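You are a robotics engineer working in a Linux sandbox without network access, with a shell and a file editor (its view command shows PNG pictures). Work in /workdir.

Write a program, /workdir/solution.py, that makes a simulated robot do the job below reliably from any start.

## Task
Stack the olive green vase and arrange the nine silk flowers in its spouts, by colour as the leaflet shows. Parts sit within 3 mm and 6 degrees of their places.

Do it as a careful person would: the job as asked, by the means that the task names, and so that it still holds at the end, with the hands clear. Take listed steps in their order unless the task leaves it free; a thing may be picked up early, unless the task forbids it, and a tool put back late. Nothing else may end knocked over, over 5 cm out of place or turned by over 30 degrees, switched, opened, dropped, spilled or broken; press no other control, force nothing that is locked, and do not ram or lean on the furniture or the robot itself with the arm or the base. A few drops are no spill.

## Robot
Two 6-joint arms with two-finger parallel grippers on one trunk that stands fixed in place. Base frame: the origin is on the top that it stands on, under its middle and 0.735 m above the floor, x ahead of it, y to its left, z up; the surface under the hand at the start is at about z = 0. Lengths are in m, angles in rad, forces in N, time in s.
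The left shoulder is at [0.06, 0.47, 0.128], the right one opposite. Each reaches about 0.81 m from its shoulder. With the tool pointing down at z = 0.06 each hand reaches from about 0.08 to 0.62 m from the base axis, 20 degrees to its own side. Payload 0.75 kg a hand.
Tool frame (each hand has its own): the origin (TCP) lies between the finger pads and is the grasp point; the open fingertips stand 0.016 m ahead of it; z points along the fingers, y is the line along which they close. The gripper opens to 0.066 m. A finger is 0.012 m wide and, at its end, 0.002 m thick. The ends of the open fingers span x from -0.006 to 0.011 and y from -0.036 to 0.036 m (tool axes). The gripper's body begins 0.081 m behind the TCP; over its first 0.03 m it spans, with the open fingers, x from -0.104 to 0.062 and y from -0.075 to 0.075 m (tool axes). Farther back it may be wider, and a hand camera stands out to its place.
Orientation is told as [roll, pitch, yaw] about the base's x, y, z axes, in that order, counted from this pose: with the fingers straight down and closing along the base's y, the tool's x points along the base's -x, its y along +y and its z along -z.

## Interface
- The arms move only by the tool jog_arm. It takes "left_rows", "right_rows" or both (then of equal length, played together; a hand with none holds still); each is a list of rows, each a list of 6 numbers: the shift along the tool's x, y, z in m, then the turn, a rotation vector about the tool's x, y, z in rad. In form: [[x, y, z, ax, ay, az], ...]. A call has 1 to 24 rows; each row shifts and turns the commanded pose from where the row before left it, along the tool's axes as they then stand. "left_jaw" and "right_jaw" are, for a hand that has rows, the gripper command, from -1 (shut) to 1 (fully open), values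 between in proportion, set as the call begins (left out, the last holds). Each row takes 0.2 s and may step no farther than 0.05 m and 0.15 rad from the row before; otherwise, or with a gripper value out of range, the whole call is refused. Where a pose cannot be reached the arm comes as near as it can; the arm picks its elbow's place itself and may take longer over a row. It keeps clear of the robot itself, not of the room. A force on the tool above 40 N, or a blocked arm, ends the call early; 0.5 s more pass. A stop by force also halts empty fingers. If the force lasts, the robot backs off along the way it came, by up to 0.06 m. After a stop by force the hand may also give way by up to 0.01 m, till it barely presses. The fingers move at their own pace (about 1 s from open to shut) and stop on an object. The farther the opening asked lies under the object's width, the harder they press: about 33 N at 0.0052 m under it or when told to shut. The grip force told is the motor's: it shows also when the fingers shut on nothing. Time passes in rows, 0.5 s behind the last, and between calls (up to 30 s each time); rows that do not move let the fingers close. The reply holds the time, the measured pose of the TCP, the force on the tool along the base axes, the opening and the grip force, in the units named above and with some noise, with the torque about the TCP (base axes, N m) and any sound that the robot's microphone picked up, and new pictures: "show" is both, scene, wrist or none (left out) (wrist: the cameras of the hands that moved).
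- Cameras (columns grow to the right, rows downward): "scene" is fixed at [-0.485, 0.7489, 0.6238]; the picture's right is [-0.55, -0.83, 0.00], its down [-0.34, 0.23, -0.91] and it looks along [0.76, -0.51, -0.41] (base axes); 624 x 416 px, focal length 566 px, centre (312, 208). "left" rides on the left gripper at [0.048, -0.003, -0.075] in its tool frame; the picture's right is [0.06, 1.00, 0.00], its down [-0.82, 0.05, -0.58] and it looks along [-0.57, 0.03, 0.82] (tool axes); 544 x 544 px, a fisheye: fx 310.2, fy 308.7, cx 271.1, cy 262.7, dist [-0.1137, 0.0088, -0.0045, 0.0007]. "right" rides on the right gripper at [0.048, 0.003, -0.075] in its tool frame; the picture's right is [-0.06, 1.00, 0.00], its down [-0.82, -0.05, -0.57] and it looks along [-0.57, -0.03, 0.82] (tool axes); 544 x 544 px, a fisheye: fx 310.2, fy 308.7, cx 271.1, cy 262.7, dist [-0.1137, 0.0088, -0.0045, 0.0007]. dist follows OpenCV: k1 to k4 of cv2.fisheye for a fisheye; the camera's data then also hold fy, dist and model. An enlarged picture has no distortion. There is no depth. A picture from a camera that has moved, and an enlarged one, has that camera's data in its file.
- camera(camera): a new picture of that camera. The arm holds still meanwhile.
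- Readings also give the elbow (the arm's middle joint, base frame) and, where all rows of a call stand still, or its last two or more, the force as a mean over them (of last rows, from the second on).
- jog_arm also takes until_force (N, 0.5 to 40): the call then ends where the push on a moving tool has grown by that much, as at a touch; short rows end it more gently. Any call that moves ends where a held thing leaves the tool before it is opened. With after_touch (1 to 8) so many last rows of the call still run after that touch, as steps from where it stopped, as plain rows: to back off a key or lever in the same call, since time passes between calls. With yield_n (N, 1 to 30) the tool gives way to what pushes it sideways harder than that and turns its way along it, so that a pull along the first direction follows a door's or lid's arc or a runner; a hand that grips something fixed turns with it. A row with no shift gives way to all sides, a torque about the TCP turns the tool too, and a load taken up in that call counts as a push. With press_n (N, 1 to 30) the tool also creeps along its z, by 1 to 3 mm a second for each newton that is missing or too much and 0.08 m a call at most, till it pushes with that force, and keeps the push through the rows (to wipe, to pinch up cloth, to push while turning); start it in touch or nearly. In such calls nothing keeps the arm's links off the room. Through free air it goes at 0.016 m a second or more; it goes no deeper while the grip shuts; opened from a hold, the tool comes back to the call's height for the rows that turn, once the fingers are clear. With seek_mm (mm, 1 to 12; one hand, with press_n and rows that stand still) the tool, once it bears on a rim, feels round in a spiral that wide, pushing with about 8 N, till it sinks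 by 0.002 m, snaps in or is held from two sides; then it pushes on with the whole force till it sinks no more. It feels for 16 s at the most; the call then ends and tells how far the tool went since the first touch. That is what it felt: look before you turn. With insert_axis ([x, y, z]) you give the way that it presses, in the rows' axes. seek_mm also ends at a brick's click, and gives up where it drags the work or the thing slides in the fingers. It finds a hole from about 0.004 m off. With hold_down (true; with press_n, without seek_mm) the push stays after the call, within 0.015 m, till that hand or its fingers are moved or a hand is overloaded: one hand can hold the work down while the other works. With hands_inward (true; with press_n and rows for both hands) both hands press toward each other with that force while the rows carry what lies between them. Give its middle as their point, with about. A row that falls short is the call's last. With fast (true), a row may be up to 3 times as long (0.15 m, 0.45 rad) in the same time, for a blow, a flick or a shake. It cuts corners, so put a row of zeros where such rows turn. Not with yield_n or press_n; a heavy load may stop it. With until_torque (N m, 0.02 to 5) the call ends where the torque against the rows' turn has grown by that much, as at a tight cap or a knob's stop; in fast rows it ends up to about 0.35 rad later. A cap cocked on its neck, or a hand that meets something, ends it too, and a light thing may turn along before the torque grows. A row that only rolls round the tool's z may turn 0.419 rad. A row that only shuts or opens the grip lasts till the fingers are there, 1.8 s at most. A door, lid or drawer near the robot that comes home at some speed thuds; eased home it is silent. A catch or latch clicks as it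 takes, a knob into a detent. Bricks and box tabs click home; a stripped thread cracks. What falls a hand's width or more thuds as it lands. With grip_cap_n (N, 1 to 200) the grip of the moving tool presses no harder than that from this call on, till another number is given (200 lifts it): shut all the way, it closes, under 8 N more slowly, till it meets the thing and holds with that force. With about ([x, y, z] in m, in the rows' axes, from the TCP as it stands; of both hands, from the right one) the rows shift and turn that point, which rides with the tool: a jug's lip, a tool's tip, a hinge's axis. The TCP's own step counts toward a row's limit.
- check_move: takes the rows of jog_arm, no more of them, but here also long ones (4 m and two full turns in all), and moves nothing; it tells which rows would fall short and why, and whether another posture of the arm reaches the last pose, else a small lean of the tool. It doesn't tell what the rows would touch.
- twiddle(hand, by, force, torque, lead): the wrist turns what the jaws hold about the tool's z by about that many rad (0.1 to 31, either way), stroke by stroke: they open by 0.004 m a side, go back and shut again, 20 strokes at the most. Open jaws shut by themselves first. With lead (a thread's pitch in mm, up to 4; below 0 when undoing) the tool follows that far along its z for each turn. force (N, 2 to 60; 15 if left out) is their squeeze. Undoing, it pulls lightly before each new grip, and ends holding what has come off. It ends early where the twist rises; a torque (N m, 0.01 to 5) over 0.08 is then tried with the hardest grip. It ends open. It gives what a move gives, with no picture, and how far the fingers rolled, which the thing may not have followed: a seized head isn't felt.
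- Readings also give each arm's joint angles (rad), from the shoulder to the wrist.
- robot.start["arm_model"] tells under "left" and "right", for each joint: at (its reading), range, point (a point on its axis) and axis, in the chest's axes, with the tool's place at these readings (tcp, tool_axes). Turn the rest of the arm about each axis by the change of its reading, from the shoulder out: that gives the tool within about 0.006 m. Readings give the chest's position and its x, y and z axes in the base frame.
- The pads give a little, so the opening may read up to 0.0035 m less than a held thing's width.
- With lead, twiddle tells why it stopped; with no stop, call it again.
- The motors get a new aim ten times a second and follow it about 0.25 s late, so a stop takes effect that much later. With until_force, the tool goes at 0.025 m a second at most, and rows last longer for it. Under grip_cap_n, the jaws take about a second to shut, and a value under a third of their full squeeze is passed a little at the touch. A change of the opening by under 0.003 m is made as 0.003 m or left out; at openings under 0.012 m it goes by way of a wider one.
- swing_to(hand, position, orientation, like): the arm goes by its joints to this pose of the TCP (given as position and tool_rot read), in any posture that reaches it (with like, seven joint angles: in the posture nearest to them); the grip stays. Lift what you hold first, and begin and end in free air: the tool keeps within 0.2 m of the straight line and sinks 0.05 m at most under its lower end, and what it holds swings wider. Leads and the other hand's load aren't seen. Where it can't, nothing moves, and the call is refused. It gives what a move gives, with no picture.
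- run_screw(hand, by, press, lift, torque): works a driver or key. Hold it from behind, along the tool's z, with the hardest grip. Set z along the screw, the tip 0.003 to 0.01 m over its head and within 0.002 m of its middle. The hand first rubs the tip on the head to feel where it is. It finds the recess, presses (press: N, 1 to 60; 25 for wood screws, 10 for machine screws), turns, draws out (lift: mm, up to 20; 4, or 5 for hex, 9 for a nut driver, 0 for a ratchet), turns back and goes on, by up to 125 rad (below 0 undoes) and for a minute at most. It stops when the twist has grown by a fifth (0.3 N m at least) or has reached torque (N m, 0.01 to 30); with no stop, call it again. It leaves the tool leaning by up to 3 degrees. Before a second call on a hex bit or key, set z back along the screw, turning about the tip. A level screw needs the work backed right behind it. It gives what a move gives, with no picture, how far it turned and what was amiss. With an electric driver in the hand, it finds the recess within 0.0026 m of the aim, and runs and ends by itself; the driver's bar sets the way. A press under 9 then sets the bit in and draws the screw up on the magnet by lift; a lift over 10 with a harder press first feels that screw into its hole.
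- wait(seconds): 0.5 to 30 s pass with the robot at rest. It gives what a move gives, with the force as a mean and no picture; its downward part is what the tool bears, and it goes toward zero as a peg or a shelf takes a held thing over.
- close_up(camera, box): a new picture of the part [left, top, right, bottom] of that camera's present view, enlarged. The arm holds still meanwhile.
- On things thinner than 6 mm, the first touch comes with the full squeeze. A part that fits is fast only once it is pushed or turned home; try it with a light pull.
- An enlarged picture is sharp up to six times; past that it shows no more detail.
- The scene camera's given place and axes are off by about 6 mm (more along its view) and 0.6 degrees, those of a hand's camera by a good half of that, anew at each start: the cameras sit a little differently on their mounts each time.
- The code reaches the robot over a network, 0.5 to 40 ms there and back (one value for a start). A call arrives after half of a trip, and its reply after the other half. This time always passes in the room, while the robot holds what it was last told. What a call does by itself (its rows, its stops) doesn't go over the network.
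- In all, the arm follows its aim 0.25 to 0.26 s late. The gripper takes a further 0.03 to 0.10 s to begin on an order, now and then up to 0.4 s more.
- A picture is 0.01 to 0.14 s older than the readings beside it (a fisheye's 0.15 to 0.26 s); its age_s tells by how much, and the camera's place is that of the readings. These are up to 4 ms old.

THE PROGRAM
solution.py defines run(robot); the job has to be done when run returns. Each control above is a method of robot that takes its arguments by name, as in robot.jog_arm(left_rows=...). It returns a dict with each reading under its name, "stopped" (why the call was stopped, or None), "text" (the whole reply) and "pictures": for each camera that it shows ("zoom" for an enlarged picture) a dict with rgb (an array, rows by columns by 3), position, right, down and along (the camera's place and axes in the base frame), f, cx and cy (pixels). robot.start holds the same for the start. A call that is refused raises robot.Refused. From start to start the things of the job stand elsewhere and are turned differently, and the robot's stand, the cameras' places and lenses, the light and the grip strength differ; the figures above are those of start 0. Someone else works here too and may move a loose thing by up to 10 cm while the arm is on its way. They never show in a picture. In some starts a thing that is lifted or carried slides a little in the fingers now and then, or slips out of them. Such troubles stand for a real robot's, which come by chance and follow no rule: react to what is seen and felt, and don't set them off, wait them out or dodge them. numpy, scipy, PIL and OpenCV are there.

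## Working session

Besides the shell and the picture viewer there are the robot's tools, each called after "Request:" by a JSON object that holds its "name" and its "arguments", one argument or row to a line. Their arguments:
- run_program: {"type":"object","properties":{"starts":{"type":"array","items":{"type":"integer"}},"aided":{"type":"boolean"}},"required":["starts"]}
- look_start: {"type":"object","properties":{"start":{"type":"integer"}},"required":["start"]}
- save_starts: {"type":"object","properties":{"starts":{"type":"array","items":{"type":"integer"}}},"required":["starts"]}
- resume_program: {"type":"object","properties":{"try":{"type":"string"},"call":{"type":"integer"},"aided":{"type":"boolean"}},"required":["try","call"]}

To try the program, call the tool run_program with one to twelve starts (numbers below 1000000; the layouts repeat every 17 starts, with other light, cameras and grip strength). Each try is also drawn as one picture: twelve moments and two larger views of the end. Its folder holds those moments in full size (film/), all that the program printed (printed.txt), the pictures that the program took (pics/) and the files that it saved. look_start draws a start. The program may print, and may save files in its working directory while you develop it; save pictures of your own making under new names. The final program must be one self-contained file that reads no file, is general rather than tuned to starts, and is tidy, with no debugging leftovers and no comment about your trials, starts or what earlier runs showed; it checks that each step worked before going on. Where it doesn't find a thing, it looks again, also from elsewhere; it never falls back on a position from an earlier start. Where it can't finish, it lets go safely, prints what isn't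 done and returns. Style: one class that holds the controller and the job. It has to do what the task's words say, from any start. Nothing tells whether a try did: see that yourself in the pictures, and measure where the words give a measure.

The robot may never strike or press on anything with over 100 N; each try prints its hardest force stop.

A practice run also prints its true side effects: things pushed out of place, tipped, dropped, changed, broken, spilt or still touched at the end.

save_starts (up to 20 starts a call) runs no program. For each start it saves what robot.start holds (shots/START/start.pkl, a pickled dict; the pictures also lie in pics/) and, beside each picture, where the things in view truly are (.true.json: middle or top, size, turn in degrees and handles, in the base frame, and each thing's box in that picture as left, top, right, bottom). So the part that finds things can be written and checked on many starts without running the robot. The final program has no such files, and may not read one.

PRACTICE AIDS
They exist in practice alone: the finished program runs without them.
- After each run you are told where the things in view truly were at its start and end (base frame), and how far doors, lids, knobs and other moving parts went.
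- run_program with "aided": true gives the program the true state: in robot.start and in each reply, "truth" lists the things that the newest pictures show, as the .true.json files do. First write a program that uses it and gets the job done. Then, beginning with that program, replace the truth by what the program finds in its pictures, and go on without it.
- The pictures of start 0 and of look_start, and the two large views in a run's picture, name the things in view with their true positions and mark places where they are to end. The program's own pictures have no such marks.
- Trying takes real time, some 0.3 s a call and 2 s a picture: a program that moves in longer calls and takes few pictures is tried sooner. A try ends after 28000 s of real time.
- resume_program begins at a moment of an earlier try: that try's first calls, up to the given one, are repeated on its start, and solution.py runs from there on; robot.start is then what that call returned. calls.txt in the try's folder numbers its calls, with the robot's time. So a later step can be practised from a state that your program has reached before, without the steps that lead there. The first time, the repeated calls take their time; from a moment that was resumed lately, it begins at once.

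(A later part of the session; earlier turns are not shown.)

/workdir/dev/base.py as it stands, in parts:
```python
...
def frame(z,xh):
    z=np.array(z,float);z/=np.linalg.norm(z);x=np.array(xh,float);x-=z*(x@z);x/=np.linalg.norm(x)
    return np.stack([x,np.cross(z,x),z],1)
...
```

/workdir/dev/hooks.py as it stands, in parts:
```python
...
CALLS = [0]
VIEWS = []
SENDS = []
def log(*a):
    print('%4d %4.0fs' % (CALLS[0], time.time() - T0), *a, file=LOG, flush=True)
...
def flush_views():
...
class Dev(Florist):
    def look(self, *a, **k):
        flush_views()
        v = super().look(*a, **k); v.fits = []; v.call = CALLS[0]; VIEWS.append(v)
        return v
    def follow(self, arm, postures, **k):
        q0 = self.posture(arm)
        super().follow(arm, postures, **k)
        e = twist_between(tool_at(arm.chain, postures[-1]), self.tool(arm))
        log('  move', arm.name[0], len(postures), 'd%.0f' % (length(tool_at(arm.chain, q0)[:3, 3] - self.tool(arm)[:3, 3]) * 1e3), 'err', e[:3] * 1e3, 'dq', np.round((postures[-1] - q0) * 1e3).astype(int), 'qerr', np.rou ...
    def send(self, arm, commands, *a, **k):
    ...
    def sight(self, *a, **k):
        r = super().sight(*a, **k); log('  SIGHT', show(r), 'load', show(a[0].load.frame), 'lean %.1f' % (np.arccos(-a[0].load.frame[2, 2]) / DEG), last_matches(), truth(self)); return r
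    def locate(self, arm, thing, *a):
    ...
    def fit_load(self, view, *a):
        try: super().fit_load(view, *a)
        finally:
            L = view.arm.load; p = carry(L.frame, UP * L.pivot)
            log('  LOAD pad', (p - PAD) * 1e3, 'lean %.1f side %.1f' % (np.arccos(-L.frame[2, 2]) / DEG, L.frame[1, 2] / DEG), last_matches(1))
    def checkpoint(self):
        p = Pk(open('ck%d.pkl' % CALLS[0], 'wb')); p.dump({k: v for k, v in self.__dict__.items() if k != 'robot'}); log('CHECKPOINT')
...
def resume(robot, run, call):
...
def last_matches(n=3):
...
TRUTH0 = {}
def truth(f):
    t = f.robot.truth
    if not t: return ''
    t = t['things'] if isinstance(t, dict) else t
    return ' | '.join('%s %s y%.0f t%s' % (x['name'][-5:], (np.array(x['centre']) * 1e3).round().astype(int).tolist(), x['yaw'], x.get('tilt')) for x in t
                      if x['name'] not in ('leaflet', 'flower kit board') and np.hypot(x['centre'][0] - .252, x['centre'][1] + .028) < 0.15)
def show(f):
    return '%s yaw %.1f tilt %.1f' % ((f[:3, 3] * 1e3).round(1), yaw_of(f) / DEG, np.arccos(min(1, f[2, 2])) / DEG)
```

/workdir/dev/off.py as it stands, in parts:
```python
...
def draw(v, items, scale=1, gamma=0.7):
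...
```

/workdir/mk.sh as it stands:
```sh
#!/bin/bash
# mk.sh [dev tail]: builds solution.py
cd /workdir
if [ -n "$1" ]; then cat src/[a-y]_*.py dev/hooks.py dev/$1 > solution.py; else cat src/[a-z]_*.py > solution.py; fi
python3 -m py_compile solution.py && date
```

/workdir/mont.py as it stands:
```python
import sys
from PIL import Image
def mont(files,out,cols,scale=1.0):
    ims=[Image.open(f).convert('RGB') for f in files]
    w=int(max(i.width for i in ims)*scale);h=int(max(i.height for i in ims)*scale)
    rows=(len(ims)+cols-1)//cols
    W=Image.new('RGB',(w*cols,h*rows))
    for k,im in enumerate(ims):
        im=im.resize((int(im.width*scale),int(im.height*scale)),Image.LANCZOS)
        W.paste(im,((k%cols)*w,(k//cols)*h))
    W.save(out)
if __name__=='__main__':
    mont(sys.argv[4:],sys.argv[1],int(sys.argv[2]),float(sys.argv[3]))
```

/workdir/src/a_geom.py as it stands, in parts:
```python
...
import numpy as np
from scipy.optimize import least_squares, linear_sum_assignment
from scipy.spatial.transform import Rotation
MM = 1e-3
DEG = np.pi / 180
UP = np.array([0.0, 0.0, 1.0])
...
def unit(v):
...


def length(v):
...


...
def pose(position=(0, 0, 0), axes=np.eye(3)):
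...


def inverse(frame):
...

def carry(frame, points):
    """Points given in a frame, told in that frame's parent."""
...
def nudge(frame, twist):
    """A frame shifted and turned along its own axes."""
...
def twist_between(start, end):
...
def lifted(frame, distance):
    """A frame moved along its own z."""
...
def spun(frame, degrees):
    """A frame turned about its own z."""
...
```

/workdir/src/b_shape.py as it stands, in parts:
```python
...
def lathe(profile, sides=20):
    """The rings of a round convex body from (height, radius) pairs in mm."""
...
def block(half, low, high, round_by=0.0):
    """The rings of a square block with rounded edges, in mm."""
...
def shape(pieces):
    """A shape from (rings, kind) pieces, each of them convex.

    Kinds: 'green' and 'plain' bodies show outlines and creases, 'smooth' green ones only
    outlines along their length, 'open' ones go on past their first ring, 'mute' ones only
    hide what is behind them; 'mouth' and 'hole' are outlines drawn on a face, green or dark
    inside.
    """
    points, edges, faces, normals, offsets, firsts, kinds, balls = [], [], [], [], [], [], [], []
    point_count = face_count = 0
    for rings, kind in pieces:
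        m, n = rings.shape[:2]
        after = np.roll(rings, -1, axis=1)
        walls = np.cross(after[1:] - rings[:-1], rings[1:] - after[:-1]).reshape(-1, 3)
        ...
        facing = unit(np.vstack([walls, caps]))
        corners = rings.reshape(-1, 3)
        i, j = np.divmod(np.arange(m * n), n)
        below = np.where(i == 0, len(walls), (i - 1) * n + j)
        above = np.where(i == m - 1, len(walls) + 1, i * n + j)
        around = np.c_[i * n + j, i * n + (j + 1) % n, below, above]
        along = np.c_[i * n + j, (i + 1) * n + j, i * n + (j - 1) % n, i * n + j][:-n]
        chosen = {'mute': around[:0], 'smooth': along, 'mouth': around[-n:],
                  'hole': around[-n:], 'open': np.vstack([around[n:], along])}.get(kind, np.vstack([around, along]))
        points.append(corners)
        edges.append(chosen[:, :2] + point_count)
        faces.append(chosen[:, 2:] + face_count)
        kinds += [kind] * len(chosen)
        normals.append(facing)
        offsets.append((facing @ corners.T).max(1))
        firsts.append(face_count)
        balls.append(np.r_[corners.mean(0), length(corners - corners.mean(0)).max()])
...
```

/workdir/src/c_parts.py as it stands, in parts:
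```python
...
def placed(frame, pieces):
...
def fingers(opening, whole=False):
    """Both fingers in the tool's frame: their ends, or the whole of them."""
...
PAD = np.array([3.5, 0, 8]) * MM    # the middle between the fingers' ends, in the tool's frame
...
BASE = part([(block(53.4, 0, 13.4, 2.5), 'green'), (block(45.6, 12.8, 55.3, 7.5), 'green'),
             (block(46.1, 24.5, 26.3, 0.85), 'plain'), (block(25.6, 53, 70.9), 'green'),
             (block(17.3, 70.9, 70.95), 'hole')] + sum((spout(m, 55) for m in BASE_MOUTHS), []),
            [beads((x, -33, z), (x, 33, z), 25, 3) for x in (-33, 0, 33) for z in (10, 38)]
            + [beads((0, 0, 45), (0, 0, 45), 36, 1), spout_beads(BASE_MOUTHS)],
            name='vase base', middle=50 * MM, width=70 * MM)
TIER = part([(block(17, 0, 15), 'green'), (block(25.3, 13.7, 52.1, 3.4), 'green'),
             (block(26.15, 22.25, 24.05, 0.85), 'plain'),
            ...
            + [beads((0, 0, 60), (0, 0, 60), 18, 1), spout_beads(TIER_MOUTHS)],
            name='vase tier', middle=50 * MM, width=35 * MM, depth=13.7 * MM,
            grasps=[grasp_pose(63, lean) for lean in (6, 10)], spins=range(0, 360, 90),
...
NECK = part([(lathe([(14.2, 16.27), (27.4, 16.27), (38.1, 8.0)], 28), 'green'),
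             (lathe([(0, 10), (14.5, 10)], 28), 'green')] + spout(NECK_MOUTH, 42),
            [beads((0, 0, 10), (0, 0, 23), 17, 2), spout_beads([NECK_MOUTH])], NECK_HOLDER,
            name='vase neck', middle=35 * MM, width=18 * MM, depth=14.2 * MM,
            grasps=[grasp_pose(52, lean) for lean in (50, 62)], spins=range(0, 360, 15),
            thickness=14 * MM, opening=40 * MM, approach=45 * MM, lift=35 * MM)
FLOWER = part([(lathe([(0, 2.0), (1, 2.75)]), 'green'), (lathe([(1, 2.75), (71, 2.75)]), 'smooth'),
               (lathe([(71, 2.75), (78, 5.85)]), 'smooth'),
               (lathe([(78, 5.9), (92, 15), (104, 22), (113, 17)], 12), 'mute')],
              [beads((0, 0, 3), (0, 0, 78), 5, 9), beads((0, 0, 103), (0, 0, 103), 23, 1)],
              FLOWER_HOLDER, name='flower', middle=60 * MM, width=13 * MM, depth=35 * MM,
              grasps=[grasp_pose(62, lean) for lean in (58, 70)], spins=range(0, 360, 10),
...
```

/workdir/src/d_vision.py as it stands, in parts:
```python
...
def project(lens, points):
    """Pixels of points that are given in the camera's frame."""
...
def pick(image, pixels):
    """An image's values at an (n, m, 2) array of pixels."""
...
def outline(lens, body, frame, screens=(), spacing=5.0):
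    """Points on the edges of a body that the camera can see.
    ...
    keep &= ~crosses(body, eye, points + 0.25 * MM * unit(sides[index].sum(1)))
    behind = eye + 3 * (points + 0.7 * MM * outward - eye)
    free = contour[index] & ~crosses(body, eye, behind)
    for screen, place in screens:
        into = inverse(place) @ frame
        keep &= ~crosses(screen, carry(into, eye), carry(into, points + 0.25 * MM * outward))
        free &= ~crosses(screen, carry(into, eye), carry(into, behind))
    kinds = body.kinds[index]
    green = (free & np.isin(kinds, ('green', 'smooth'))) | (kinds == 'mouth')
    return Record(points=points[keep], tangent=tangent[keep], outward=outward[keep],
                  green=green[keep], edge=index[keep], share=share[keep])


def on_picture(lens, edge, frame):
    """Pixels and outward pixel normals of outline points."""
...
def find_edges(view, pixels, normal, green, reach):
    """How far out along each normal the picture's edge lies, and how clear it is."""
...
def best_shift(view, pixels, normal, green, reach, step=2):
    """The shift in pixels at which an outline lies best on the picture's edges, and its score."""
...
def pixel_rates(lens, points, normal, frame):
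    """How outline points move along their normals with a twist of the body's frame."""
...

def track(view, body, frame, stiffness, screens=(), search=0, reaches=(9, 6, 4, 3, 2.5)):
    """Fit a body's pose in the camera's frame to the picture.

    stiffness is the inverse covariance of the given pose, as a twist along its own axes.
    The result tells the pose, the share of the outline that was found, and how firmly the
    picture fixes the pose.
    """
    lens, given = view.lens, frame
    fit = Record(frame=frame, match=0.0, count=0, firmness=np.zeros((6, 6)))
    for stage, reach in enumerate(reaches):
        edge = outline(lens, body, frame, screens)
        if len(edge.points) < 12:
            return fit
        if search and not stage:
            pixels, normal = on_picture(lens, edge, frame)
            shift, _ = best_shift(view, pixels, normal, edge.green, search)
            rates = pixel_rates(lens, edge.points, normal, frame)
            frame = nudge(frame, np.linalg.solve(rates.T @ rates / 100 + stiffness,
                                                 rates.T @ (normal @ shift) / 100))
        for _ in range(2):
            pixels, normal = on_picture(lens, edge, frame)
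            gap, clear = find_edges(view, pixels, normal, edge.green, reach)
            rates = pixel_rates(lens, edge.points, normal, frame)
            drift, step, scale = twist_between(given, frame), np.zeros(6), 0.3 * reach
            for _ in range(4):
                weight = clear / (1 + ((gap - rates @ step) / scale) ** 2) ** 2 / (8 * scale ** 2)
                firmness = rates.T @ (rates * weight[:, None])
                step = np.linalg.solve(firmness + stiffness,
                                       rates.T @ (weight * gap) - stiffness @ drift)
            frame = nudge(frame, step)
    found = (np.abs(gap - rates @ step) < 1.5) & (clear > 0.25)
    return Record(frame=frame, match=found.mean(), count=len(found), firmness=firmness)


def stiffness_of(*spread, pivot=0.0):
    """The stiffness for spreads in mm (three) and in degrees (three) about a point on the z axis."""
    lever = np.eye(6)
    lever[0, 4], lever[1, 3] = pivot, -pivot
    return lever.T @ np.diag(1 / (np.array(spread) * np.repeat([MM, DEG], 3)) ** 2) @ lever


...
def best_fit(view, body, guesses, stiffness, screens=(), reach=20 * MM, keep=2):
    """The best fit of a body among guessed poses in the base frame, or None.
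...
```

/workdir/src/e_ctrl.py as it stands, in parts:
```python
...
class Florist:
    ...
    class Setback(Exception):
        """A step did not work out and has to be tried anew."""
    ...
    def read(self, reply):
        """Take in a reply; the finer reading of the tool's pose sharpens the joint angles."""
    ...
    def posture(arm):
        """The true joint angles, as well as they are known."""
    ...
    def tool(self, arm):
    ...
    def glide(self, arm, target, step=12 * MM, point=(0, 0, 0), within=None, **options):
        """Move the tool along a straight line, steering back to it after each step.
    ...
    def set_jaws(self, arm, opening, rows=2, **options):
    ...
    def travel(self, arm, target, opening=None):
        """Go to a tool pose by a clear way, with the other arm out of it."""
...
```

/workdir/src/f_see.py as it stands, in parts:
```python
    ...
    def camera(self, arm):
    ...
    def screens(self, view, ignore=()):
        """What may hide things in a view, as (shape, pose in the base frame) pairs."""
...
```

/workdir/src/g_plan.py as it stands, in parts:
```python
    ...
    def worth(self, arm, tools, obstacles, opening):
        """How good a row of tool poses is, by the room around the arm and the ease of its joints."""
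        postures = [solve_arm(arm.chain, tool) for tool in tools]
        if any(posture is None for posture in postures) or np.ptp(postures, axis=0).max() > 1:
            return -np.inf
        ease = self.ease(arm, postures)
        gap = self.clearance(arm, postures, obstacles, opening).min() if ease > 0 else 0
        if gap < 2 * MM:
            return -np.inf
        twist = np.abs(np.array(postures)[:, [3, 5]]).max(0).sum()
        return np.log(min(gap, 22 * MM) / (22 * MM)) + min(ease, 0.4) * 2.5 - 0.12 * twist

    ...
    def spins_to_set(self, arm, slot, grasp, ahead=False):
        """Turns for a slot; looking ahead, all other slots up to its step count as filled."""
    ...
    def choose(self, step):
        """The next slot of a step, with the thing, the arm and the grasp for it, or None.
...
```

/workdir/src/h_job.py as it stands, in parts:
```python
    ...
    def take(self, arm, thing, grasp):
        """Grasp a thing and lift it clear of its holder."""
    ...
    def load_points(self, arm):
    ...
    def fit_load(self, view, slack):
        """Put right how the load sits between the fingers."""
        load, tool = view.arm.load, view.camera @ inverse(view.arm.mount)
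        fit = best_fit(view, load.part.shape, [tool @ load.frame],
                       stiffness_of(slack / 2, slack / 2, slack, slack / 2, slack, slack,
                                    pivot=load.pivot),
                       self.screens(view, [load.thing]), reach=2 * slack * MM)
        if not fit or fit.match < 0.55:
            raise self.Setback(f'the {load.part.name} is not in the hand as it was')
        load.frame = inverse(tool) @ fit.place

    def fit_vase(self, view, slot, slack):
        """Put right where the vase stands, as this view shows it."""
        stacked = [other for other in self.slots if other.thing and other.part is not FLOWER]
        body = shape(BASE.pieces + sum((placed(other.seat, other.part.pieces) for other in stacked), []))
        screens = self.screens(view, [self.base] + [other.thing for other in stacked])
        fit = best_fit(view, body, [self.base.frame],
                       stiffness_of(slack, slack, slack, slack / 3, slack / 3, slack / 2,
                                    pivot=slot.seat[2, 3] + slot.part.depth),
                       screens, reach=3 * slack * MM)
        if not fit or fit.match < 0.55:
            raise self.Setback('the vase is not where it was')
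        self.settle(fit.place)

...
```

View /tmp/m.png

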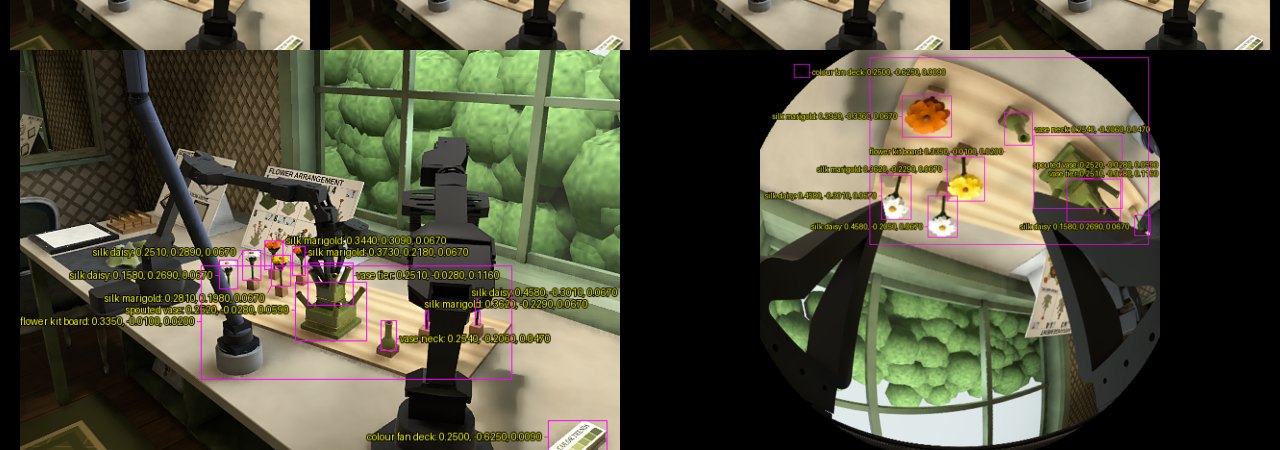

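```bash
cd /workdir && python3 - <<'E'
p='/workdir/src/h_job.py'; s=open(p).read()
a=s.index('    def fit_vase(')
s=s[:a]+'''    def stack(self):
        """The shape of the vase as far as it is stacked, and the things that make it up."""
        stacked = [slot for slot in self.slots if slot.thing and slot.part is not FLOWER]
        body = shape(BASE.pieces + sum((placed(slot.seat, slot.part.pieces) for slot in stacked), []))
        return body, [self.base] + [slot.thing for slot in stacked]

    def sight(self, arm, slot, slack):
        """Look at the load and its slot; gives the load's pose in the frame of its seat."""
        body, members = self.stack()
        mouth = carry(slot.seat, UP * slot.part.depth)
        near = body.points[length(body.points - mouth) < slot.part.around + 6 * slack * MM]
        view = self.look(arm, np.vstack([carry(slot.vase, near), self.load_points(arm)]))
        fit = best_fit(view, body, [slot.vase],
                       stiffness_of(slack, slack, slack, slack / 4, slack / 4, slack / 2, pivot=mouth[2]),
                       self.screens(view, members), reach=3 * slack * MM)
        if not fit or fit.match < 0.55:
            raise self.Setback('the vase is not where it was')
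        slot.vase = fit.place
        self.fit_load(view, 1)
        return inverse(slot.vase @ slot.seat) @ self.tool(arm) @ arm.load.frame

    def set_in(self, arm, slot, grasp):
        part, load = slot.part, arm.load
        spin = self.spins_to_set(arm, slot, grasp)[0][1]
        slot.vase = self.base.frame

        def aim(height):
            return spun(lifted(slot.vase @ slot.seat, height), spin) @ inverse(load.frame)

        self.travel(arm, aim(part.depth + 28 * MM))
        self.sight(arm, slot, 6)
        for _ in range(5):
            self.glide(arm, aim(part.depth + 5 * MM), point=load.frame[:3, 3], within=1 * MM)
            if length(self.sight(arm, slot, 2)[:2, 3]) < 1.2 * MM:
                break
        return aim

    def release(self, arm, slot):
        part, thing = slot.part, arm.load.thing
        self.set_jaws(arm, part.opening, rows=4)
        arm.load, slot.thing, thing.slot, thing.holder = None, thing, slot, None
        thing.frame = self.base.frame @ slot.seat
        self.glide(arm, lifted(self.tool(arm), -part.approach), 16 * MM)
'''
open(p,'w').write(s)
p='/workdir/src/c_parts.py'; s=open(p).read()
s=s.replace("depth=13.7 * MM,","depth=13.7 * MM, around=85 * MM,").replace("depth=14.2 * MM,","depth=14.2 * MM, around=55 * MM,").replace("depth=35 * MM,","depth=35 * MM, around=45 * MM,")
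open(p,'w').write(s)
p='/workdir/src/g_plan.py'; s=open(p).read()
s=s.replace('''        return np.log(min(gap, 22 * MM) / (22 * MM)) + min(ease, 0.4) * 2.5 - 0.12 * twist''','''        stretch = max(1.25 - postures[0][2], 0)
        return np.log(min(gap, 22 * MM) / (22 * MM)) + 2.5 * min(ease, 0.4) - 0.12 * twist - 1.5 * stretch''')
open(p,'w').write(s)
p='/workdir/dev/hooks.py'; s=open(p).read()
s=s.replace("'load', show(a[0].load.frame), 'lean %.1f' % (np.arccos(-a[0].load.frame[2, 2]) / DEG), last_matches(), truth(self))","last_matches(2), truth(self, a[0].load))")
s=s.replace('''def truth(f):''','''def truth(f, load=None):''')
s=s.replace("and np.hypot(x['centre'][0] - .252, x['centre'][1] + .028) < 0.15)","and np.hypot(x['centre'][0] - .252, x['centre'][1] + .028) < 0.15\n                      and (load is None or x['name'] == 'spouted vase' or length(np.array(x['centre']) - carry([f.tool(a) for a in f.arms if a.load is load][0] @ load.frame, UP * load.part.middle)) < 0.028))")
s=s.replace("'%s %s y%.0f t%s' % (x['name'][-5:], (np.array(x['centre']) * 1e3).round().astype(int).tolist(), x['yaw'], x.get('tilt'))","'%s %s z%s y%.0f t%s' % (x['name'][-4:], (np.array(x['centre']) * 1e3).round().astype(int).tolist(), [round(1e3 * z) for z in x['foot_top_z']], x['yaw'], x.get('tilt'))")
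s=s.replace("        log('  move', arm.name[0]","        if VERBOSE: log('  move', arm.name[0]").replace("SENDS = []","SENDS = []\nVERBOSE = False")
s=s.replace("            log('  LOAD pad', (p - PAD) * 1e3, 'lean %.1f side %.1f' % (np.arccos(-L.frame[2, 2]) / DEG, L.frame[1, 2] / DEG), last_matches(1))","""            LOADS.append('pad %s lean %.1f side %.1f' % ((p - PAD) * 1e3, np.arccos(-L.frame[2, 2]) / DEG, L.frame[1, 2] / DEG))
            if a[0] > 1: log('  LOAD', LOADS[-1], last_matches(1), 'o%.1f' % (view.arm.opening * 1e3))""").replace("VIEWS = []","VIEWS = []; LOADS = []")
s=s.replace("log('  SIGHT', show(r), ","log('  SIGHT', show(r), LOADS[-1], ")
open(p,'w').write(s)
E
cat > dev/t4.py <<'E'
def run(robot):
    f = resume(robot, '010_start3', 54)
    for a in f.arms: a.heading, a.bias = np.zeros(6), np.zeros(6)
    try:
        for step, hs in ((2, (11, 5, 0, -3, -6)), (3, (11, 5, 0, -3, -6)), (4, (30, 22, 14, 6, 0, -4, -8, -12, -16)), (5, (30, 22, 14, 6, 0, -4, -8, -12, -16)), (6, (30, 22, 14, 6, 0, -4, -8, -12, -16))):
            slot, thing, arm, grasp = f.choose(step)
            log('CHOSE', step, arm.name, slot.colour, slot.seat[:3, 3] * 1e3)
            f.take(arm, thing, grasp)
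            aim = f.set_in(arm, slot, grasp)
            log('posture', f.posture(arm) / DEG)
            for h in hs:
                f.glide(arm, aim(h * MM), learn=0.5 if h > 0 else 0)
                if h <= 0:
                    z = f.sight(arm, slot, 1.5)[2, 3]
                    if z > (h + 6) * MM: break
            f.release(arm, slot)
            f.look(arm, carry(thing.frame, thing.part.shape.points)); log('AFTER', truth(f))
            f.checkpoint()
    finally:
        flush_views()
E
./mk.sh t4.py
```

```text
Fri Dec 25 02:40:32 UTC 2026
```

Request:
{"name": "resume_program", "arguments": {
  "try": "010_start3",
  "call": 54,
  "aided": true
}}

```text
start 3: the program crashed; ended at 182 s after 57 calls; force stops 0; side effects: fv neck is still touched; picture: runs/019_start3/film.png
truly, at the start (base frame, m): vase tier middle [0.186, 0.137, 0.057], turned -78.0 degrees; vase neck middle [0.254, -0.206, 0.047], turned -78.0 degrees; silk marigold middle [0.344, 0.309, 0.067], turned -78.0 degrees; silk marigold middle [0.362, -0.229, 0.067], turned -78.0 degrees; silk marigold middle [0.292, -0.336, 0.067], turned -78.0 degrees; silk marigold middle [0.281, 0.198, 0.067], turned -78.0 degrees; silk daisy middle [0.458, -0.301, 0.067], turned -78.0 degrees; silk daisy middle [0.158, 0.269, 0.067], turned -78.0 degrees; silk daisy middle [0.251, 0.289, 0.067], turned -78.0 degrees; silk daisy middle [0.458, -0.205, 0.067], turned -78.0 degrees; silk marigold middle [0.373, 0.218, 0.067], turned -78.0 degrees; spouted vase middle [0.252, -0.028, 0.059], turned -78.0 degrees; flower kit board middle [0.335, -0.01, 0.02], turned -78.0 degrees; leaflet middle [0.566, 0.431, 0.133], turned -84.0 degrees
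truly, at the end (base frame, m): vase tier middle [0.252, -0.028, 0.115], turned -78.0 degrees; vase neck middle [0.254, -0.207, 0.081], turned -76.0 degrees; silk marigold middle [0.344, 0.309, 0.067], turned -78.0 degrees; silk marigold middle [0.362, -0.229, 0.067], turned -78.0 degrees; silk marigold middle [0.292, -0.336, 0.067], turned -78.0 degrees; silk marigold middle [0.281, 0.198, 0.067], turned -78.0 degrees; silk daisy middle [0.458, -0.301, 0.067], turned -78.0 degrees; silk daisy middle [0.158, 0.269, 0.067], turned -78.0 degrees; silk daisy middle [0.251, 0.289, 0.067], turned -78.0 degrees; silk daisy middle [0.458, -0.205, 0.067], turned -78.0 degrees; silk marigold middle [0.373, 0.218, 0.067], turned -78.0 degrees; spouted vase middle [0.252, -0.028, 0.059], turned -78.0 degrees; flower kit board middle [0.335, -0.01, 0.02], turned -78.0 degrees; leaflet middle [0.566, 0.431, 0.133], turned -84.0 degrees; colour fan deck middle [0.25, -0.625, 0.009], turned -4.0 degrees
Traceback (most recent call last):
  File "solution.py", line 1393, in run
    f.take(arm, thing, grasp)
    ~~~~~~^^^^^^^^^^^^^^^^^^^
  File "solution.py", line 1228, in take
    self.fit_load(self.look(arm, self.load_points(arm)), 2)
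    ~~~~~~~~~~~~~^^^^^^^^^^^^^^^^^^^^^^^^^^^^^^^^^^^^^^^^^^
  File "solution.py", line 1359, in fit_load
    try: super().fit_load(view, *a)
         ~~~~~~~~~~~~~~~~^^^^^^^^^^
  File "solution.py", line 1244, in fit_load
    raise self.Setback(f'the {load.part.name} is not in the hand as it was')
<run_path>.Florist.Setback: the vase neck is not in the hand as it was
```

```bash
cd /workdir && R=$(ls -d runs/* | tail -1); echo $R; cut -c1-300 $R/log.txt | grep -v LOCATE
```

```text
runs/019_start3
  54    0s CHOSE 2 left None [ 0.   0.  57.2]
  69   13s   LOAD pad [0.3 0.3 0. ] lean 9.8 side 0.7 0.70/359 o31.5
  72   19s   SIGHT [ 0.7  0.6 43.2] yaw -90.1 tilt 0.8 pad [ 0.3  0.4 -0.1] lean 9.9 side 0.7 0.93/136 0.93/179 tier [252, -28, 160] z[113, 208] y-78 t0 | vase [252, -28, 59] z[10, 109] y-78 t0
  79   25s   SIGHT [ 0.5 -0.3 19.6] yaw -90.0 tilt 0.1 pad [ 0.4  0.4 -0.1] lean 9.9 side 0.7 0.89/152 0.93/179 tier [252, -27, 136] z[88, 185] y-78 t1 | vase [252, -28, 59] z[10, 109] y-78 t0
  79   25s posture [69.8 28.6 63.1  1.1 78.1 -8.6]
  83   28s   SIGHT [ 0.  -0.3  2.6] yaw -90.1 tilt 0.2 pad [ 0.4  0.5 -0.2] lean 9.9 side 0.7 0.89/165 0.93/180 tier [252, -27, 119] z[71, 167] y-78 t1 | vase [252, -28, 59] z[10, 109] y-78 t0
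  85   30s   SIGHT [0.  0.2 1.1] yaw -89.8 tilt 0.1 pad [ 0.5  0.5 -0.2] lean 10.1 side 0.7 0.93/163 0.93/182 tier [252, -27, 117] z[69, 165] y-78 t1 | vase [252, -28, 59] z[10, 109] y-78 t0
  87   33s   SIGHT [ 0.2  0.1 -0.5] yaw -89.9 tilt 0.6 pad [ 0.5  0.5 -0.4] lean 11.0 side 0.7 0.88/170 0.92/173 tier [252, -28, 115] z[68, 163] y-78 t0 | vase [252, -28, 59] z[10, 109] y-78 t0
  93   36s AFTER tier [252, -28, 115] z[68, 163] y-78 t0 | vase [252, -28, 59] z[10, 109] y-78 t0
  93   36s CHECKPOINT
  93   37s CHOSE 3 right None [  0.    0.  114.7]
 111   56s   LOAD pad [ 0.2 -0.1  1.5] lean 50.3 side 0.2 0.54/214 o15.0
```

```bash
cd /workdir && grep LOCATE runs/019_start3/log.txt | tail -3; ls runs/019_start3/v | grep jpg | tail -4 | tr '\n' ' '; python3 mont.py /tmp/m.png 2 1.1 $(ls runs/019_start3/v/*.jpg | tail -2)
```

```text
  98   45s   LOCATE [ 241.1 -203.2    9.9] yaw 13.0 tilt 0.1 0.72/210 0.53/172
 100   47s   LOCATE [ 241.1 -203.4    9.8] yaw 12.7 tilt 0.7 0.71/269
 104   49s   LOCATE [ 241.3 -203.7    9.4] yaw 12.7 tilt 1.1 0.66/277
0098.jpg 0100.jpg 0104.jpg 0111.jpg 
```

View /tmp/m.png

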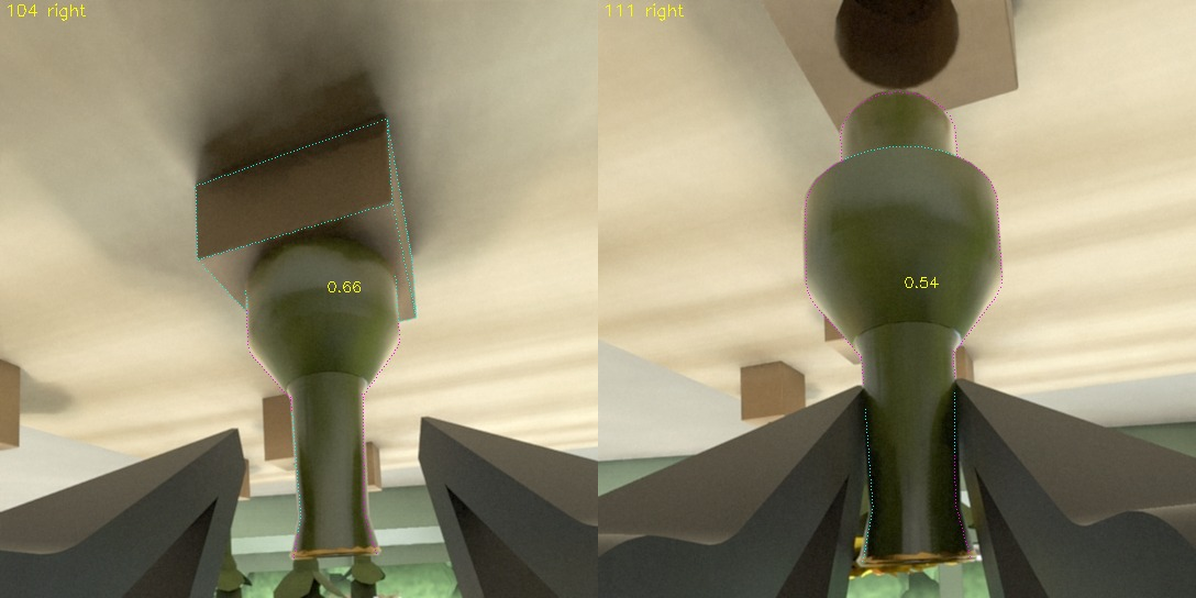

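```bash
cd /workdir && cat > /tmp/p.py <<'E'
exec(open('/workdir/dev/off.py').read())
def unroll(v,frame,z0,z1,r,s=12):
    eye=inverse(frame)[:3,3]; side=unit(np.cross(UP,eye))
    Z,R=np.meshgrid(np.arange(z0,z1,1/s),np.arange(-r,r,1/s),indexing='ij')
    P=(Z[...,None]*UP+R[...,None]*side)*MM
    im=pick(v.rgb,project(v.lens,carry(frame,P)))[::-1,:,::-1]
    im=(255*(im/255.)**0.6).astype(np.uint8).copy()
    for z in range(int(z0)//5*5,int(z1),5):
        y=int((z1-z)*s); cv2.line(im,(0,y),(8,y),(0,0,255)); cv2.putText(im,str(z),(9,y+4),0,.35,(0,0,255))
    for x in range(-int(r)//5*5,int(r)+1,5): cv2.line(im,(int((x+r)*s),im.shape[0]-8),(int((x+r)*s),im.shape[0]),(0,0,255))
    print(v.name,'view elevation at z=0: %.0f'%(np.arcsin(unit(eye)[2])/DEG),length(eye))
    return im
ims=[]
v=load('runs/019_start3/v/0111.pkl'); ims.append(unroll(v,v.d['fits'][-1][2],-9,41,22))
for p in sorted(glob.glob('runs/010_start3/v/*.pkl')):
    v=load(p)
    if v.name in ('0080','0083','0084','0085'):
        f=[f for f in v.d['fits'] if f[0]==len(FLOWER.shape.points)]
        if f: ims.append(unroll(v,f[-1][2],-8,17,7,24))
cv2.imwrite('/tmp/m.png',np.hstack([i[:600] for i in ims[:3]]))
E
python3 /tmp/p.py
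```

```text
0111 view elevation at z=0: 40 0.11415453694864751
0080 view elevation at z=0: 33 0.11457884199863416
0083 view elevation at z=0: 33 0.11472590343246167
```

View /tmp/m.png

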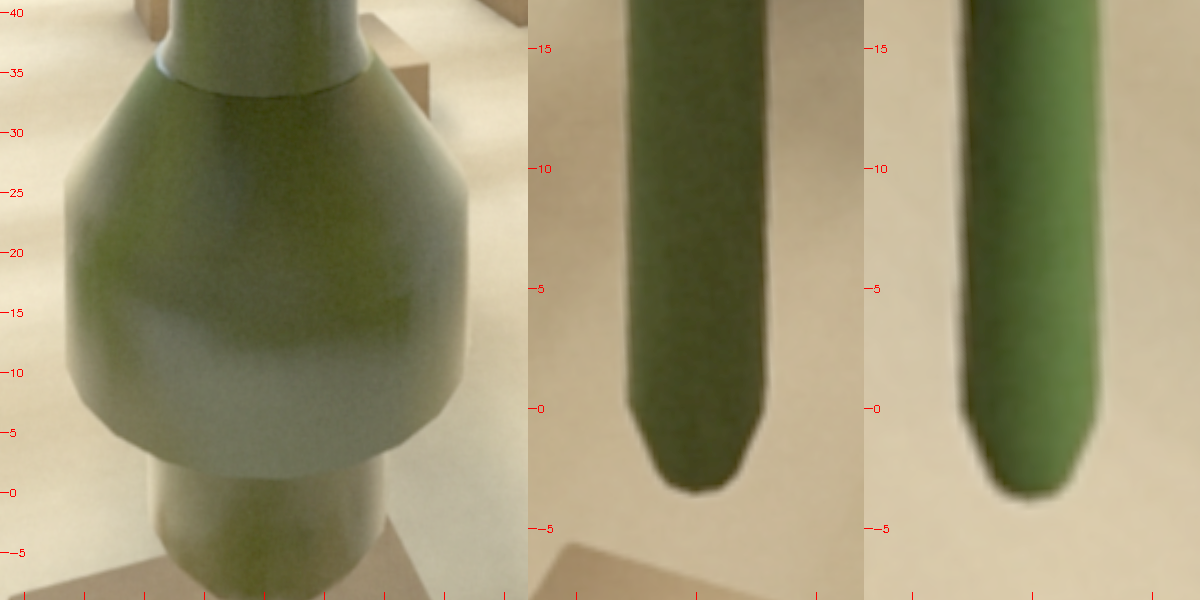

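```bash
cd /workdir && python3 - <<'E'
p='/workdir/src/c_parts.py'; s=open(p).read()
s=s.replace("(lathe([(0, 10), (14.5, 10)], 28), 'green')","(lathe([(0, 9.6), (14.5, 9.6)], 28), 'green')")
s=s.replace("""[(lathe([(0, 2.0), (1, 2.75)]), 'green'), (lathe([(1, 2.75), (71, 2.75)]), 'smooth'),
               (lathe([(71, 2.75), (78, 5.85)]), 'smooth'),""","""[(lathe([(0, 1.6), (3, 2.8), (71, 2.8)]), 'green'),
               (lathe([(71, 2.8), (78, 5.85)]), 'smooth'),""")
s=s.replace("(block(17, 0, 15), 'green')","(block(16.6, 0, 15), 'green')")
open(p,'w').write(s)
p='/workdir/src/d_vision.py'; s=open(p).read()
a=s.index('def track('); b=s.index('def stiffness_of')
s=s[:a]+'''def track(view, body, frame, stiffness, screens=(), search=0, reaches=(9, 6, 4, 3, 2.5)):
    """Fit a body's pose in the camera's frame to the picture.

    stiffness is the inverse covariance of the given pose, as a twist along its own axes. Glossy
    green outlines look a little too slim, which is fitted along with the pose. The result
    tells the pose and the share of the outline that was found.
    """
    lens, given = view.lens, frame
    prior = block_diag(stiffness, 1.0)
    for stage, reach in enumerate(reaches):
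        edge = outline(lens, body, frame, screens)
        if len(edge.points) < 12:
            return Record(frame=given, match=0.0, count=0)
        if search and not stage:
            pixels, normal = on_picture(lens, edge, frame)
            shift, _ = best_shift(view, pixels, normal, edge.green, search)
            rates = pixel_rates(lens, edge.points, normal, frame)
            frame = nudge(frame, np.linalg.solve(rates.T @ rates / 100 + stiffness,
                                                 rates.T @ (normal @ shift) / 100))
        coarse = max(lens.f[0] * 0.25 * MM / np.median(carry(frame, edge.points)[:, 2]), 1)
        for _ in range(2):
            pixels, normal = on_picture(lens, edge, frame)
            gap, clear = find_edges(view, pixels, normal, edge.green, reach * coarse)
            rates = np.c_[pixel_rates(lens, edge.points, normal, frame), edge.green * coarse]
            drift, step = np.r_[twist_between(given, frame), 0], np.zeros(7)
            scale = 0.3 * reach * coarse
            for _ in range(4):
                weight = clear / (1 + ((gap - rates @ step) / scale) ** 2) ** 2 / (8 * scale ** 2)
                step = np.linalg.solve(rates.T @ (rates * weight[:, None]) + prior,
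                                       rates.T @ (weight * gap) - prior @ drift)
            frame = nudge(frame, step[:6])
    found = (np.abs(gap - rates @ step) < 1.5 * coarse) & (clear > 0.25)
    return Record(frame=frame, match=found.mean(), count=len(found))


'''+s[b:]
open(p,'w').write(s)
p='/workdir/src/a_geom.py'; s=open(p).read()
s=s.replace("from scipy.optimize","from scipy.linalg import block_diag\nfrom scipy.optimize")
open(p,'w').write(s)
E
cat > /tmp/p.py <<'E'
exec(open('/workdir/dev/off.py').read())
ims=[]
for p,part,body,pv in (('019_start3/v/0098',NECK,NECK.standing,52),('019_start3/v/0100',NECK,NECK.standing,52),('019_start3/v/0104',NECK,NECK.standing,52),('019_start3/v/0111',NECK,NECK.shape,52),('010_start3/v/0080',FLOWER,FLOWER.shape,62),('010_start3/v/0083',FLOWER,FLOWER.shape,62)):
    v=load('runs/'+p+'.pkl'); f=max(v.d['fits'][-2:],key=lambda f:f[3]) if part is NECK else v.d['fits'][-1]
    sc=[(fingers(v.opening,True),inverse(v.d['mount']))]
    fit=track(v,body,f[1],f[5],sc,search=20)
    g=lambda fr:((carry(v.d['mount']@fr,UP*pv*MM)-PAD)*1e3,round(np.arccos(-(v.d['mount']@fr)[2,2])/DEG,1))
    print(p,'prior',g(f[1]),'old',g(f[2]),round(f[3],2),'new',g(fit.frame),round(fit.match,2), 'world', (v.camera@fit.frame)[:3,3]*1e3)
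    ims.append(draw(v,[(body,fit.frame,sc)]))
cv2.imwrite('/tmp/m.png',np.hstack(ims[3:5]))
E
python3 /tmp/p.py
```

```text
019_start3/v/0098 prior (array([ 1.9, -1.3, 45.4]), np.float64(50.6)) old (array([ 5. ,  4.3, 41.7]), np.float64(50.6)) 0.72 new (array([ 5.1,  4.2, 41.7]), np.float64(50.6)) 0.76 world [ 241.1 -203.2    9.9]
019_start3/v/0100 prior (array([-0.1,  1.2, 35.1]), np.float64(49.9)) old (array([-0.4,  0.8, 35.5]), np.float64(50.5)) 0.71 new (array([-0.4,  0.9, 35.5]), np.float64(50.4)) 0.73 world [ 241.1 -203.4    9.8]
019_start3/v/0104 prior (array([0.2, 0.4, 0.9]), np.float64(50.0)) old (array([ 0.2, -0.1,  1.5]), np.float64(50.3)) 0.66 new (array([ 0.1, -0.5,  1.4]), np.float64(50.3)) 0.7 world [ 241.3 -203.6    9.5]
019_start3/v/0111 prior (array([ 0.2, -0.1,  1.5]), np.float64(50.3)) old (array([-0.6, -0.1,  1.6]), np.float64(48.9)) 0.54 new (array([-0.8,  0.4,  1.1]), np.float64(49.7)) 0.72 world [ 243.  -204.9   43.5]
010_start3/v/0080 prior (array([-4.4,  0.4, -1.6]), np.float64(57.5)) old (array([-3.6,  0.2, -1.3]), np.float64(57.9)) 0.89 new (array([-3.4,  0.2, -1. ]), np.float64(57.7)) 0.85 world [ 348.1 -232.4   51.4]
010_start3/v/0083 prior (array([-3.6,  0.2, -1.3]), np.float64(57.9)) old (array([-3.6,  0.1, -1.3]), np.float64(57.8)) 0.84 new (array([-3.5,  0.1, -1.3]), np.float64(58.0)) 0.88 world [294.4  49.3 129.3]
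```

View /tmp/m.png

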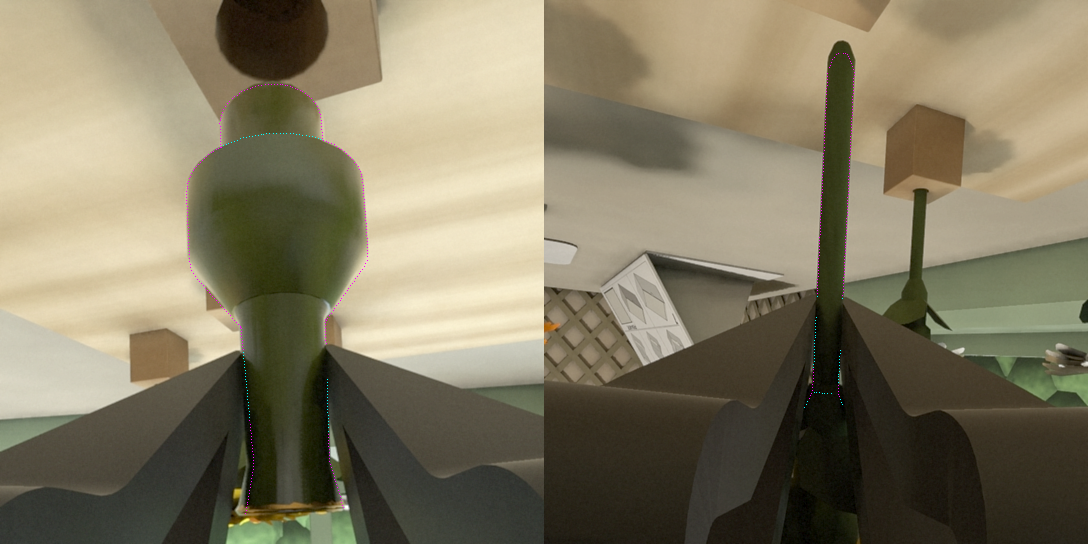

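```bash
cd /workdir && python3 - <<'E'
p='/workdir/src/c_parts.py'; s=open(p).read()
s=s.replace("(lathe([(0, 1.6), (3, 2.8), (71, 2.8)]), 'green')","(lathe([(0, 1.6), (3, 2.8), (71, 2.8)]), 'stem')")
open(p,'w').write(s)
p='/workdir/src/b_shape.py'; s=open(p).read()
s=s.replace("""'hole': around[-n:], 'open': np.vstack([around[n:], along])}.get(kind, np.vstack([around, along]))""","""'hole': around[-n:], 'open': np.vstack([around[n:], along]),
                  'stem': np.vstack([around[:-n], along])}.get(kind, np.vstack([around, along]))""")
s=s.replace("""outlines along their length, 'open' ones go on past their first ring, 'mute' ones only
    hide what is behind them;""","""outlines along their length, 'open' ones go on past their first ring and a green 'stem'
    past its last, 'mute' ones only hide what is behind them;""")
open(p,'w').write(s)
p='/workdir/src/d_vision.py'; s=open(p).read()
s=s.replace("('green', 'smooth')","('green', 'smooth', 'stem')")
open(p,'w').write(s)
E
cat > /tmp/p.py <<'E'
exec(open('/workdir/dev/off.py').read())
for p in sorted(glob.glob('runs/010_start3/v/*.pkl')):
    v=load(p)
    if int(v.name)<60: continue
    F=[f for f in v.d['fits'] if f[0] in (160+24*0,168,188,208,148,128)] 
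    f=v.d['fits'][-1]
    g=lambda fr:((carry(v.d['mount']@fr,UP*62*MM)-PAD)*1e3,round(float(np.arccos(-(v.d['mount']@fr)[2,2])/DEG),1))
    print(v.name,f[0],g(f[1]),g(f[2]),round(f[3],2))
v=load('runs/010_start3/v/0080.pkl'); f=v.d['fits'][-1]
sc=[(fingers(v.opening,True),inverse(v.d['mount']))]
for dz in (-6,-3,0,3):
  for search in (0,20,40):
    fit=track(v,FLOWER.shape,lifted(f[1],dz*MM),f[5],sc,search=search); print(dz,search,g(fit.frame),round(fit.match,2),fit.count)
E
python3 /tmp/p.py
```

```text
0065 176 (array([-3.7, -0.4, -2.5]), 57.4) (array([-3.2, -0. , -2.8]), 57.5) 0.92
0071 176 (array([-5.1, -0.5, -0.8]), 57.6) (array([-5.5, -0.6, -1.2]), 57.5) 0.94
0077 176 (array([-4.4,  0.5, -1.5]), 57.5) (array([-4.4,  0.4, -1.6]), 57.5) 0.94
0080 168 (array([-4.4,  0.4, -1.6]), 57.5) (array([-3.6,  0.2, -1.3]), 57.9) 0.89
0083 168 (array([-3.6,  0.2, -1.3]), 57.9) (array([-3.6,  0.1, -1.3]), 57.8) 0.84
0089 168 (array([-3.6,  0.1, -1.3]), 57.8) (array([-3.7,  0.1, -1.2]), 57.7) 0.89
0095 168 (array([-3.7,  0.1, -1.2]), 57.7) (array([-3.7,  0.1, -1.3]), 57.6) 0.86
0101 168 (array([-3.7,  0.1, -1.3]), 57.6) (array([-3.7,  0. , -1.2]), 57.5) 0.89
0104 168 (array([-3.7,  0. , -1.2]), 57.5) (array([-3.7,  0.1, -1.2]), 57.4) 0.9
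0110 1040 (array([125. ,  -8.3,  25.6]), 23.3) (array([125.1,  -8.2,  25.9]), 23.1) 0.91
0116 1040 (array([115.6, -10.4,  20.8]), 23.2) (array([116.2,  -9.5,  21.3]), 23.2) 0.88
0122 1040 (array([106.9,  -7.6,  14.8]), 22.8) (array([107.5,  -7.8,  15.3]), 23.0) 0.86Traceback (most recent call last):
  File "/tmp/p.py", line 6, in <module>
    f=v.d['fits'][-1]
      ~~~~~~~~~~~^^^^
IndexError: list index out of range
```

```bash
cd /workdir && sed -i 's/^for p in sorted.*/for p in []:/' /tmp/p.py && sed -i "s/^v=load('runs\/010/g=lambda fr:((carry(v.d['mount']@fr,UP*62*MM)-PAD)*1e3,round(float(np.arccos(-(v.d['mount']@fr)[2,2])\/DEG),1))\nv=load('runs\/010/" /tmp/p.py && python3 /tmp/p.py
```

```text
-6 0 (array([0.5, 0.2, 1.5]), 57.4) 0.9 128
-6 20 (array([-0.8,  0.2,  0.9]), 56.7) 0.99 126
-6 40 (array([-0.8,  0.2,  0.9]), 56.7) 0.99 126
-3 0 (array([-1.5,  0.2,  0.2]), 57.7) 0.99 129
-3 20 (array([-1.5,  0.2,  0.2]), 57.7) 0.99 129
-3 40 (array([-1.5,  0.2,  0.2]), 57.7) 0.99 129
0 0 (array([-3.5,  0.2, -1.1]), 57.7) 0.88 130
0 20 (array([-3.5,  0.2, -1.1]), 57.7) 0.88 130
0 40 (array([-3.5,  0.2, -1.1]), 57.7) 0.88 130
3 0 (array([-6.3,  0.2, -2.9]), 57.8) 0.86 133
3 20 (array([-6.3,  0.2, -2.9]), 57.8) 0.86 133
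3 40 (array([-6.3,  0.2, -2.9]), 57.8) 0.86 133
```

```bash
cd /workdir && python3 - <<'E'
p='/workdir/src/h_job.py'; s=open(p).read()
s=s.replace('''        fit = best_fit(view, load.part.shape, [tool @ load.frame],
''','''        slides = (0, -3, 3, -6, 6) if slack > 1 else (0,)
        fit = best_fit(view, load.part.shape, [lifted(tool @ load.frame, slide * MM) for slide in slides],
''').replace("self.screens(view, [load.thing]), reach=2 * slack * MM)","self.screens(view, [load.thing]), reach=2 * slack * MM, keep=5)")
open(p,'w').write(s)
E
sed -i "s/'010_start3', 54/'019_start3', 93/; s/((2, (11, 5, 0, -3, -6)), (3/((3/; /a.heading, a.bias/d" dev/t4.py && ./mk.sh t4.py; sed -n '36,41p' runs/019_start3/calls.txt; wc -l runs/019_start3/calls.txt
```

```text
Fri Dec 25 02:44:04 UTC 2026
36 75.3 s camera
37 76.5 s close_up
38 80.0 s jog_arm
39 84.7 s jog_arm
40 84.8 s camera
41 85.8 s close_up
111 runs/019_start3/calls.txt
```

Request:
{"name": "resume_program", "arguments": {
  "try": "019_start3",
  "call": 93,
  "aided": true
}}

```text
start 3: the program crashed; ended at 218 s after 43 calls; force stops 0; side effects: none; picture: runs/020_start3/film.png
truly, at the start (base frame, m): vase tier middle [0.186, 0.137, 0.057], turned -78.0 degrees; vase neck middle [0.254, -0.206, 0.047], turned -78.0 degrees; silk marigold middle [0.344, 0.309, 0.067], turned -78.0 degrees; silk marigold middle [0.362, -0.229, 0.067], turned -78.0 degrees; silk marigold middle [0.292, -0.336, 0.067], turned -78.0 degrees; silk marigold middle [0.281, 0.198, 0.067], turned -78.0 degrees; silk daisy middle [0.458, -0.301, 0.067], turned -78.0 degrees; silk daisy middle [0.158, 0.269, 0.067], turned -78.0 degrees; silk daisy middle [0.251, 0.289, 0.067], turned -78.0 degrees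; silk daisy middle [0.458, -0.205, 0.067], turned -78.0 degrees; silk marigold middle [0.373, 0.218, 0.067], turned -78.0 degrees; spouted vase middle [0.252, -0.028, 0.059], turned -78.0 degrees; flower kit board middle [0.335, -0.01, 0.02], turned -78.0 degrees; leaflet middle [0.566, 0.431, 0.133], turned -84.0 degrees
truly, at the end (base frame, m): vase tier middle [0.252, -0.027, 0.115], turned -78.0 degrees; vase neck middle [0.253, -0.027, 0.161], turned 35.0 degrees; silk marigold middle [0.344, 0.309, 0.067], turned -78.0 degrees; silk marigold middle [0.362, -0.229, 0.067], turned -78.0 degrees; silk marigold middle [0.292, -0.336, 0.067], turned -78.0 degrees; silk marigold middle [0.281, 0.198, 0.067], turned -78.0 degrees; silk daisy middle [0.458, -0.301, 0.067], turned -78.0 degrees; silk daisy middle [0.158, 0.269, 0.067], turned -78.0 degrees; silk daisy middle [0.251, 0.289, 0.067], turned -78.0 degrees; silk daisy middle [0.458, -0.205, 0.067], turned -78.0 degrees; silk marigold middle [0.373, 0.218, 0.067], turned -78.0 degrees; leaflet middle [0.566, 0.431, 0.133], turned -84.0 degrees; spouted vase middle [0.252, -0.028, 0.059], turned -78.0 degrees; colour fan deck middle [0.25, -0.625, 0.009], turned -4.0 degrees; flower kit board middle [0.335, -0.01, 0.02], turned -78.0 degrees
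Traceback (most recent call last):
  File "solution.py", line 1396, in run
    f.take(arm, thing, grasp)
    ~~~~~~^^^^^^^^^^^^^^^^^^^
  File "solution.py", line 1218, in take
    self.travel(arm, lifted(aim(), -part.approach), part.opening)
    ~~~~~~~~~~~^^^^^^^^^^^^^^^^^^^^^^^^^^^^^^^^^^^^^^^^^^^^^^^^^^
  File "solution.py", line 889, in travel
    raise self.Setback(f'the {arm.name} arm finds no clear way')
<run_path>.Florist.Setback: the left arm finds no clear way
```

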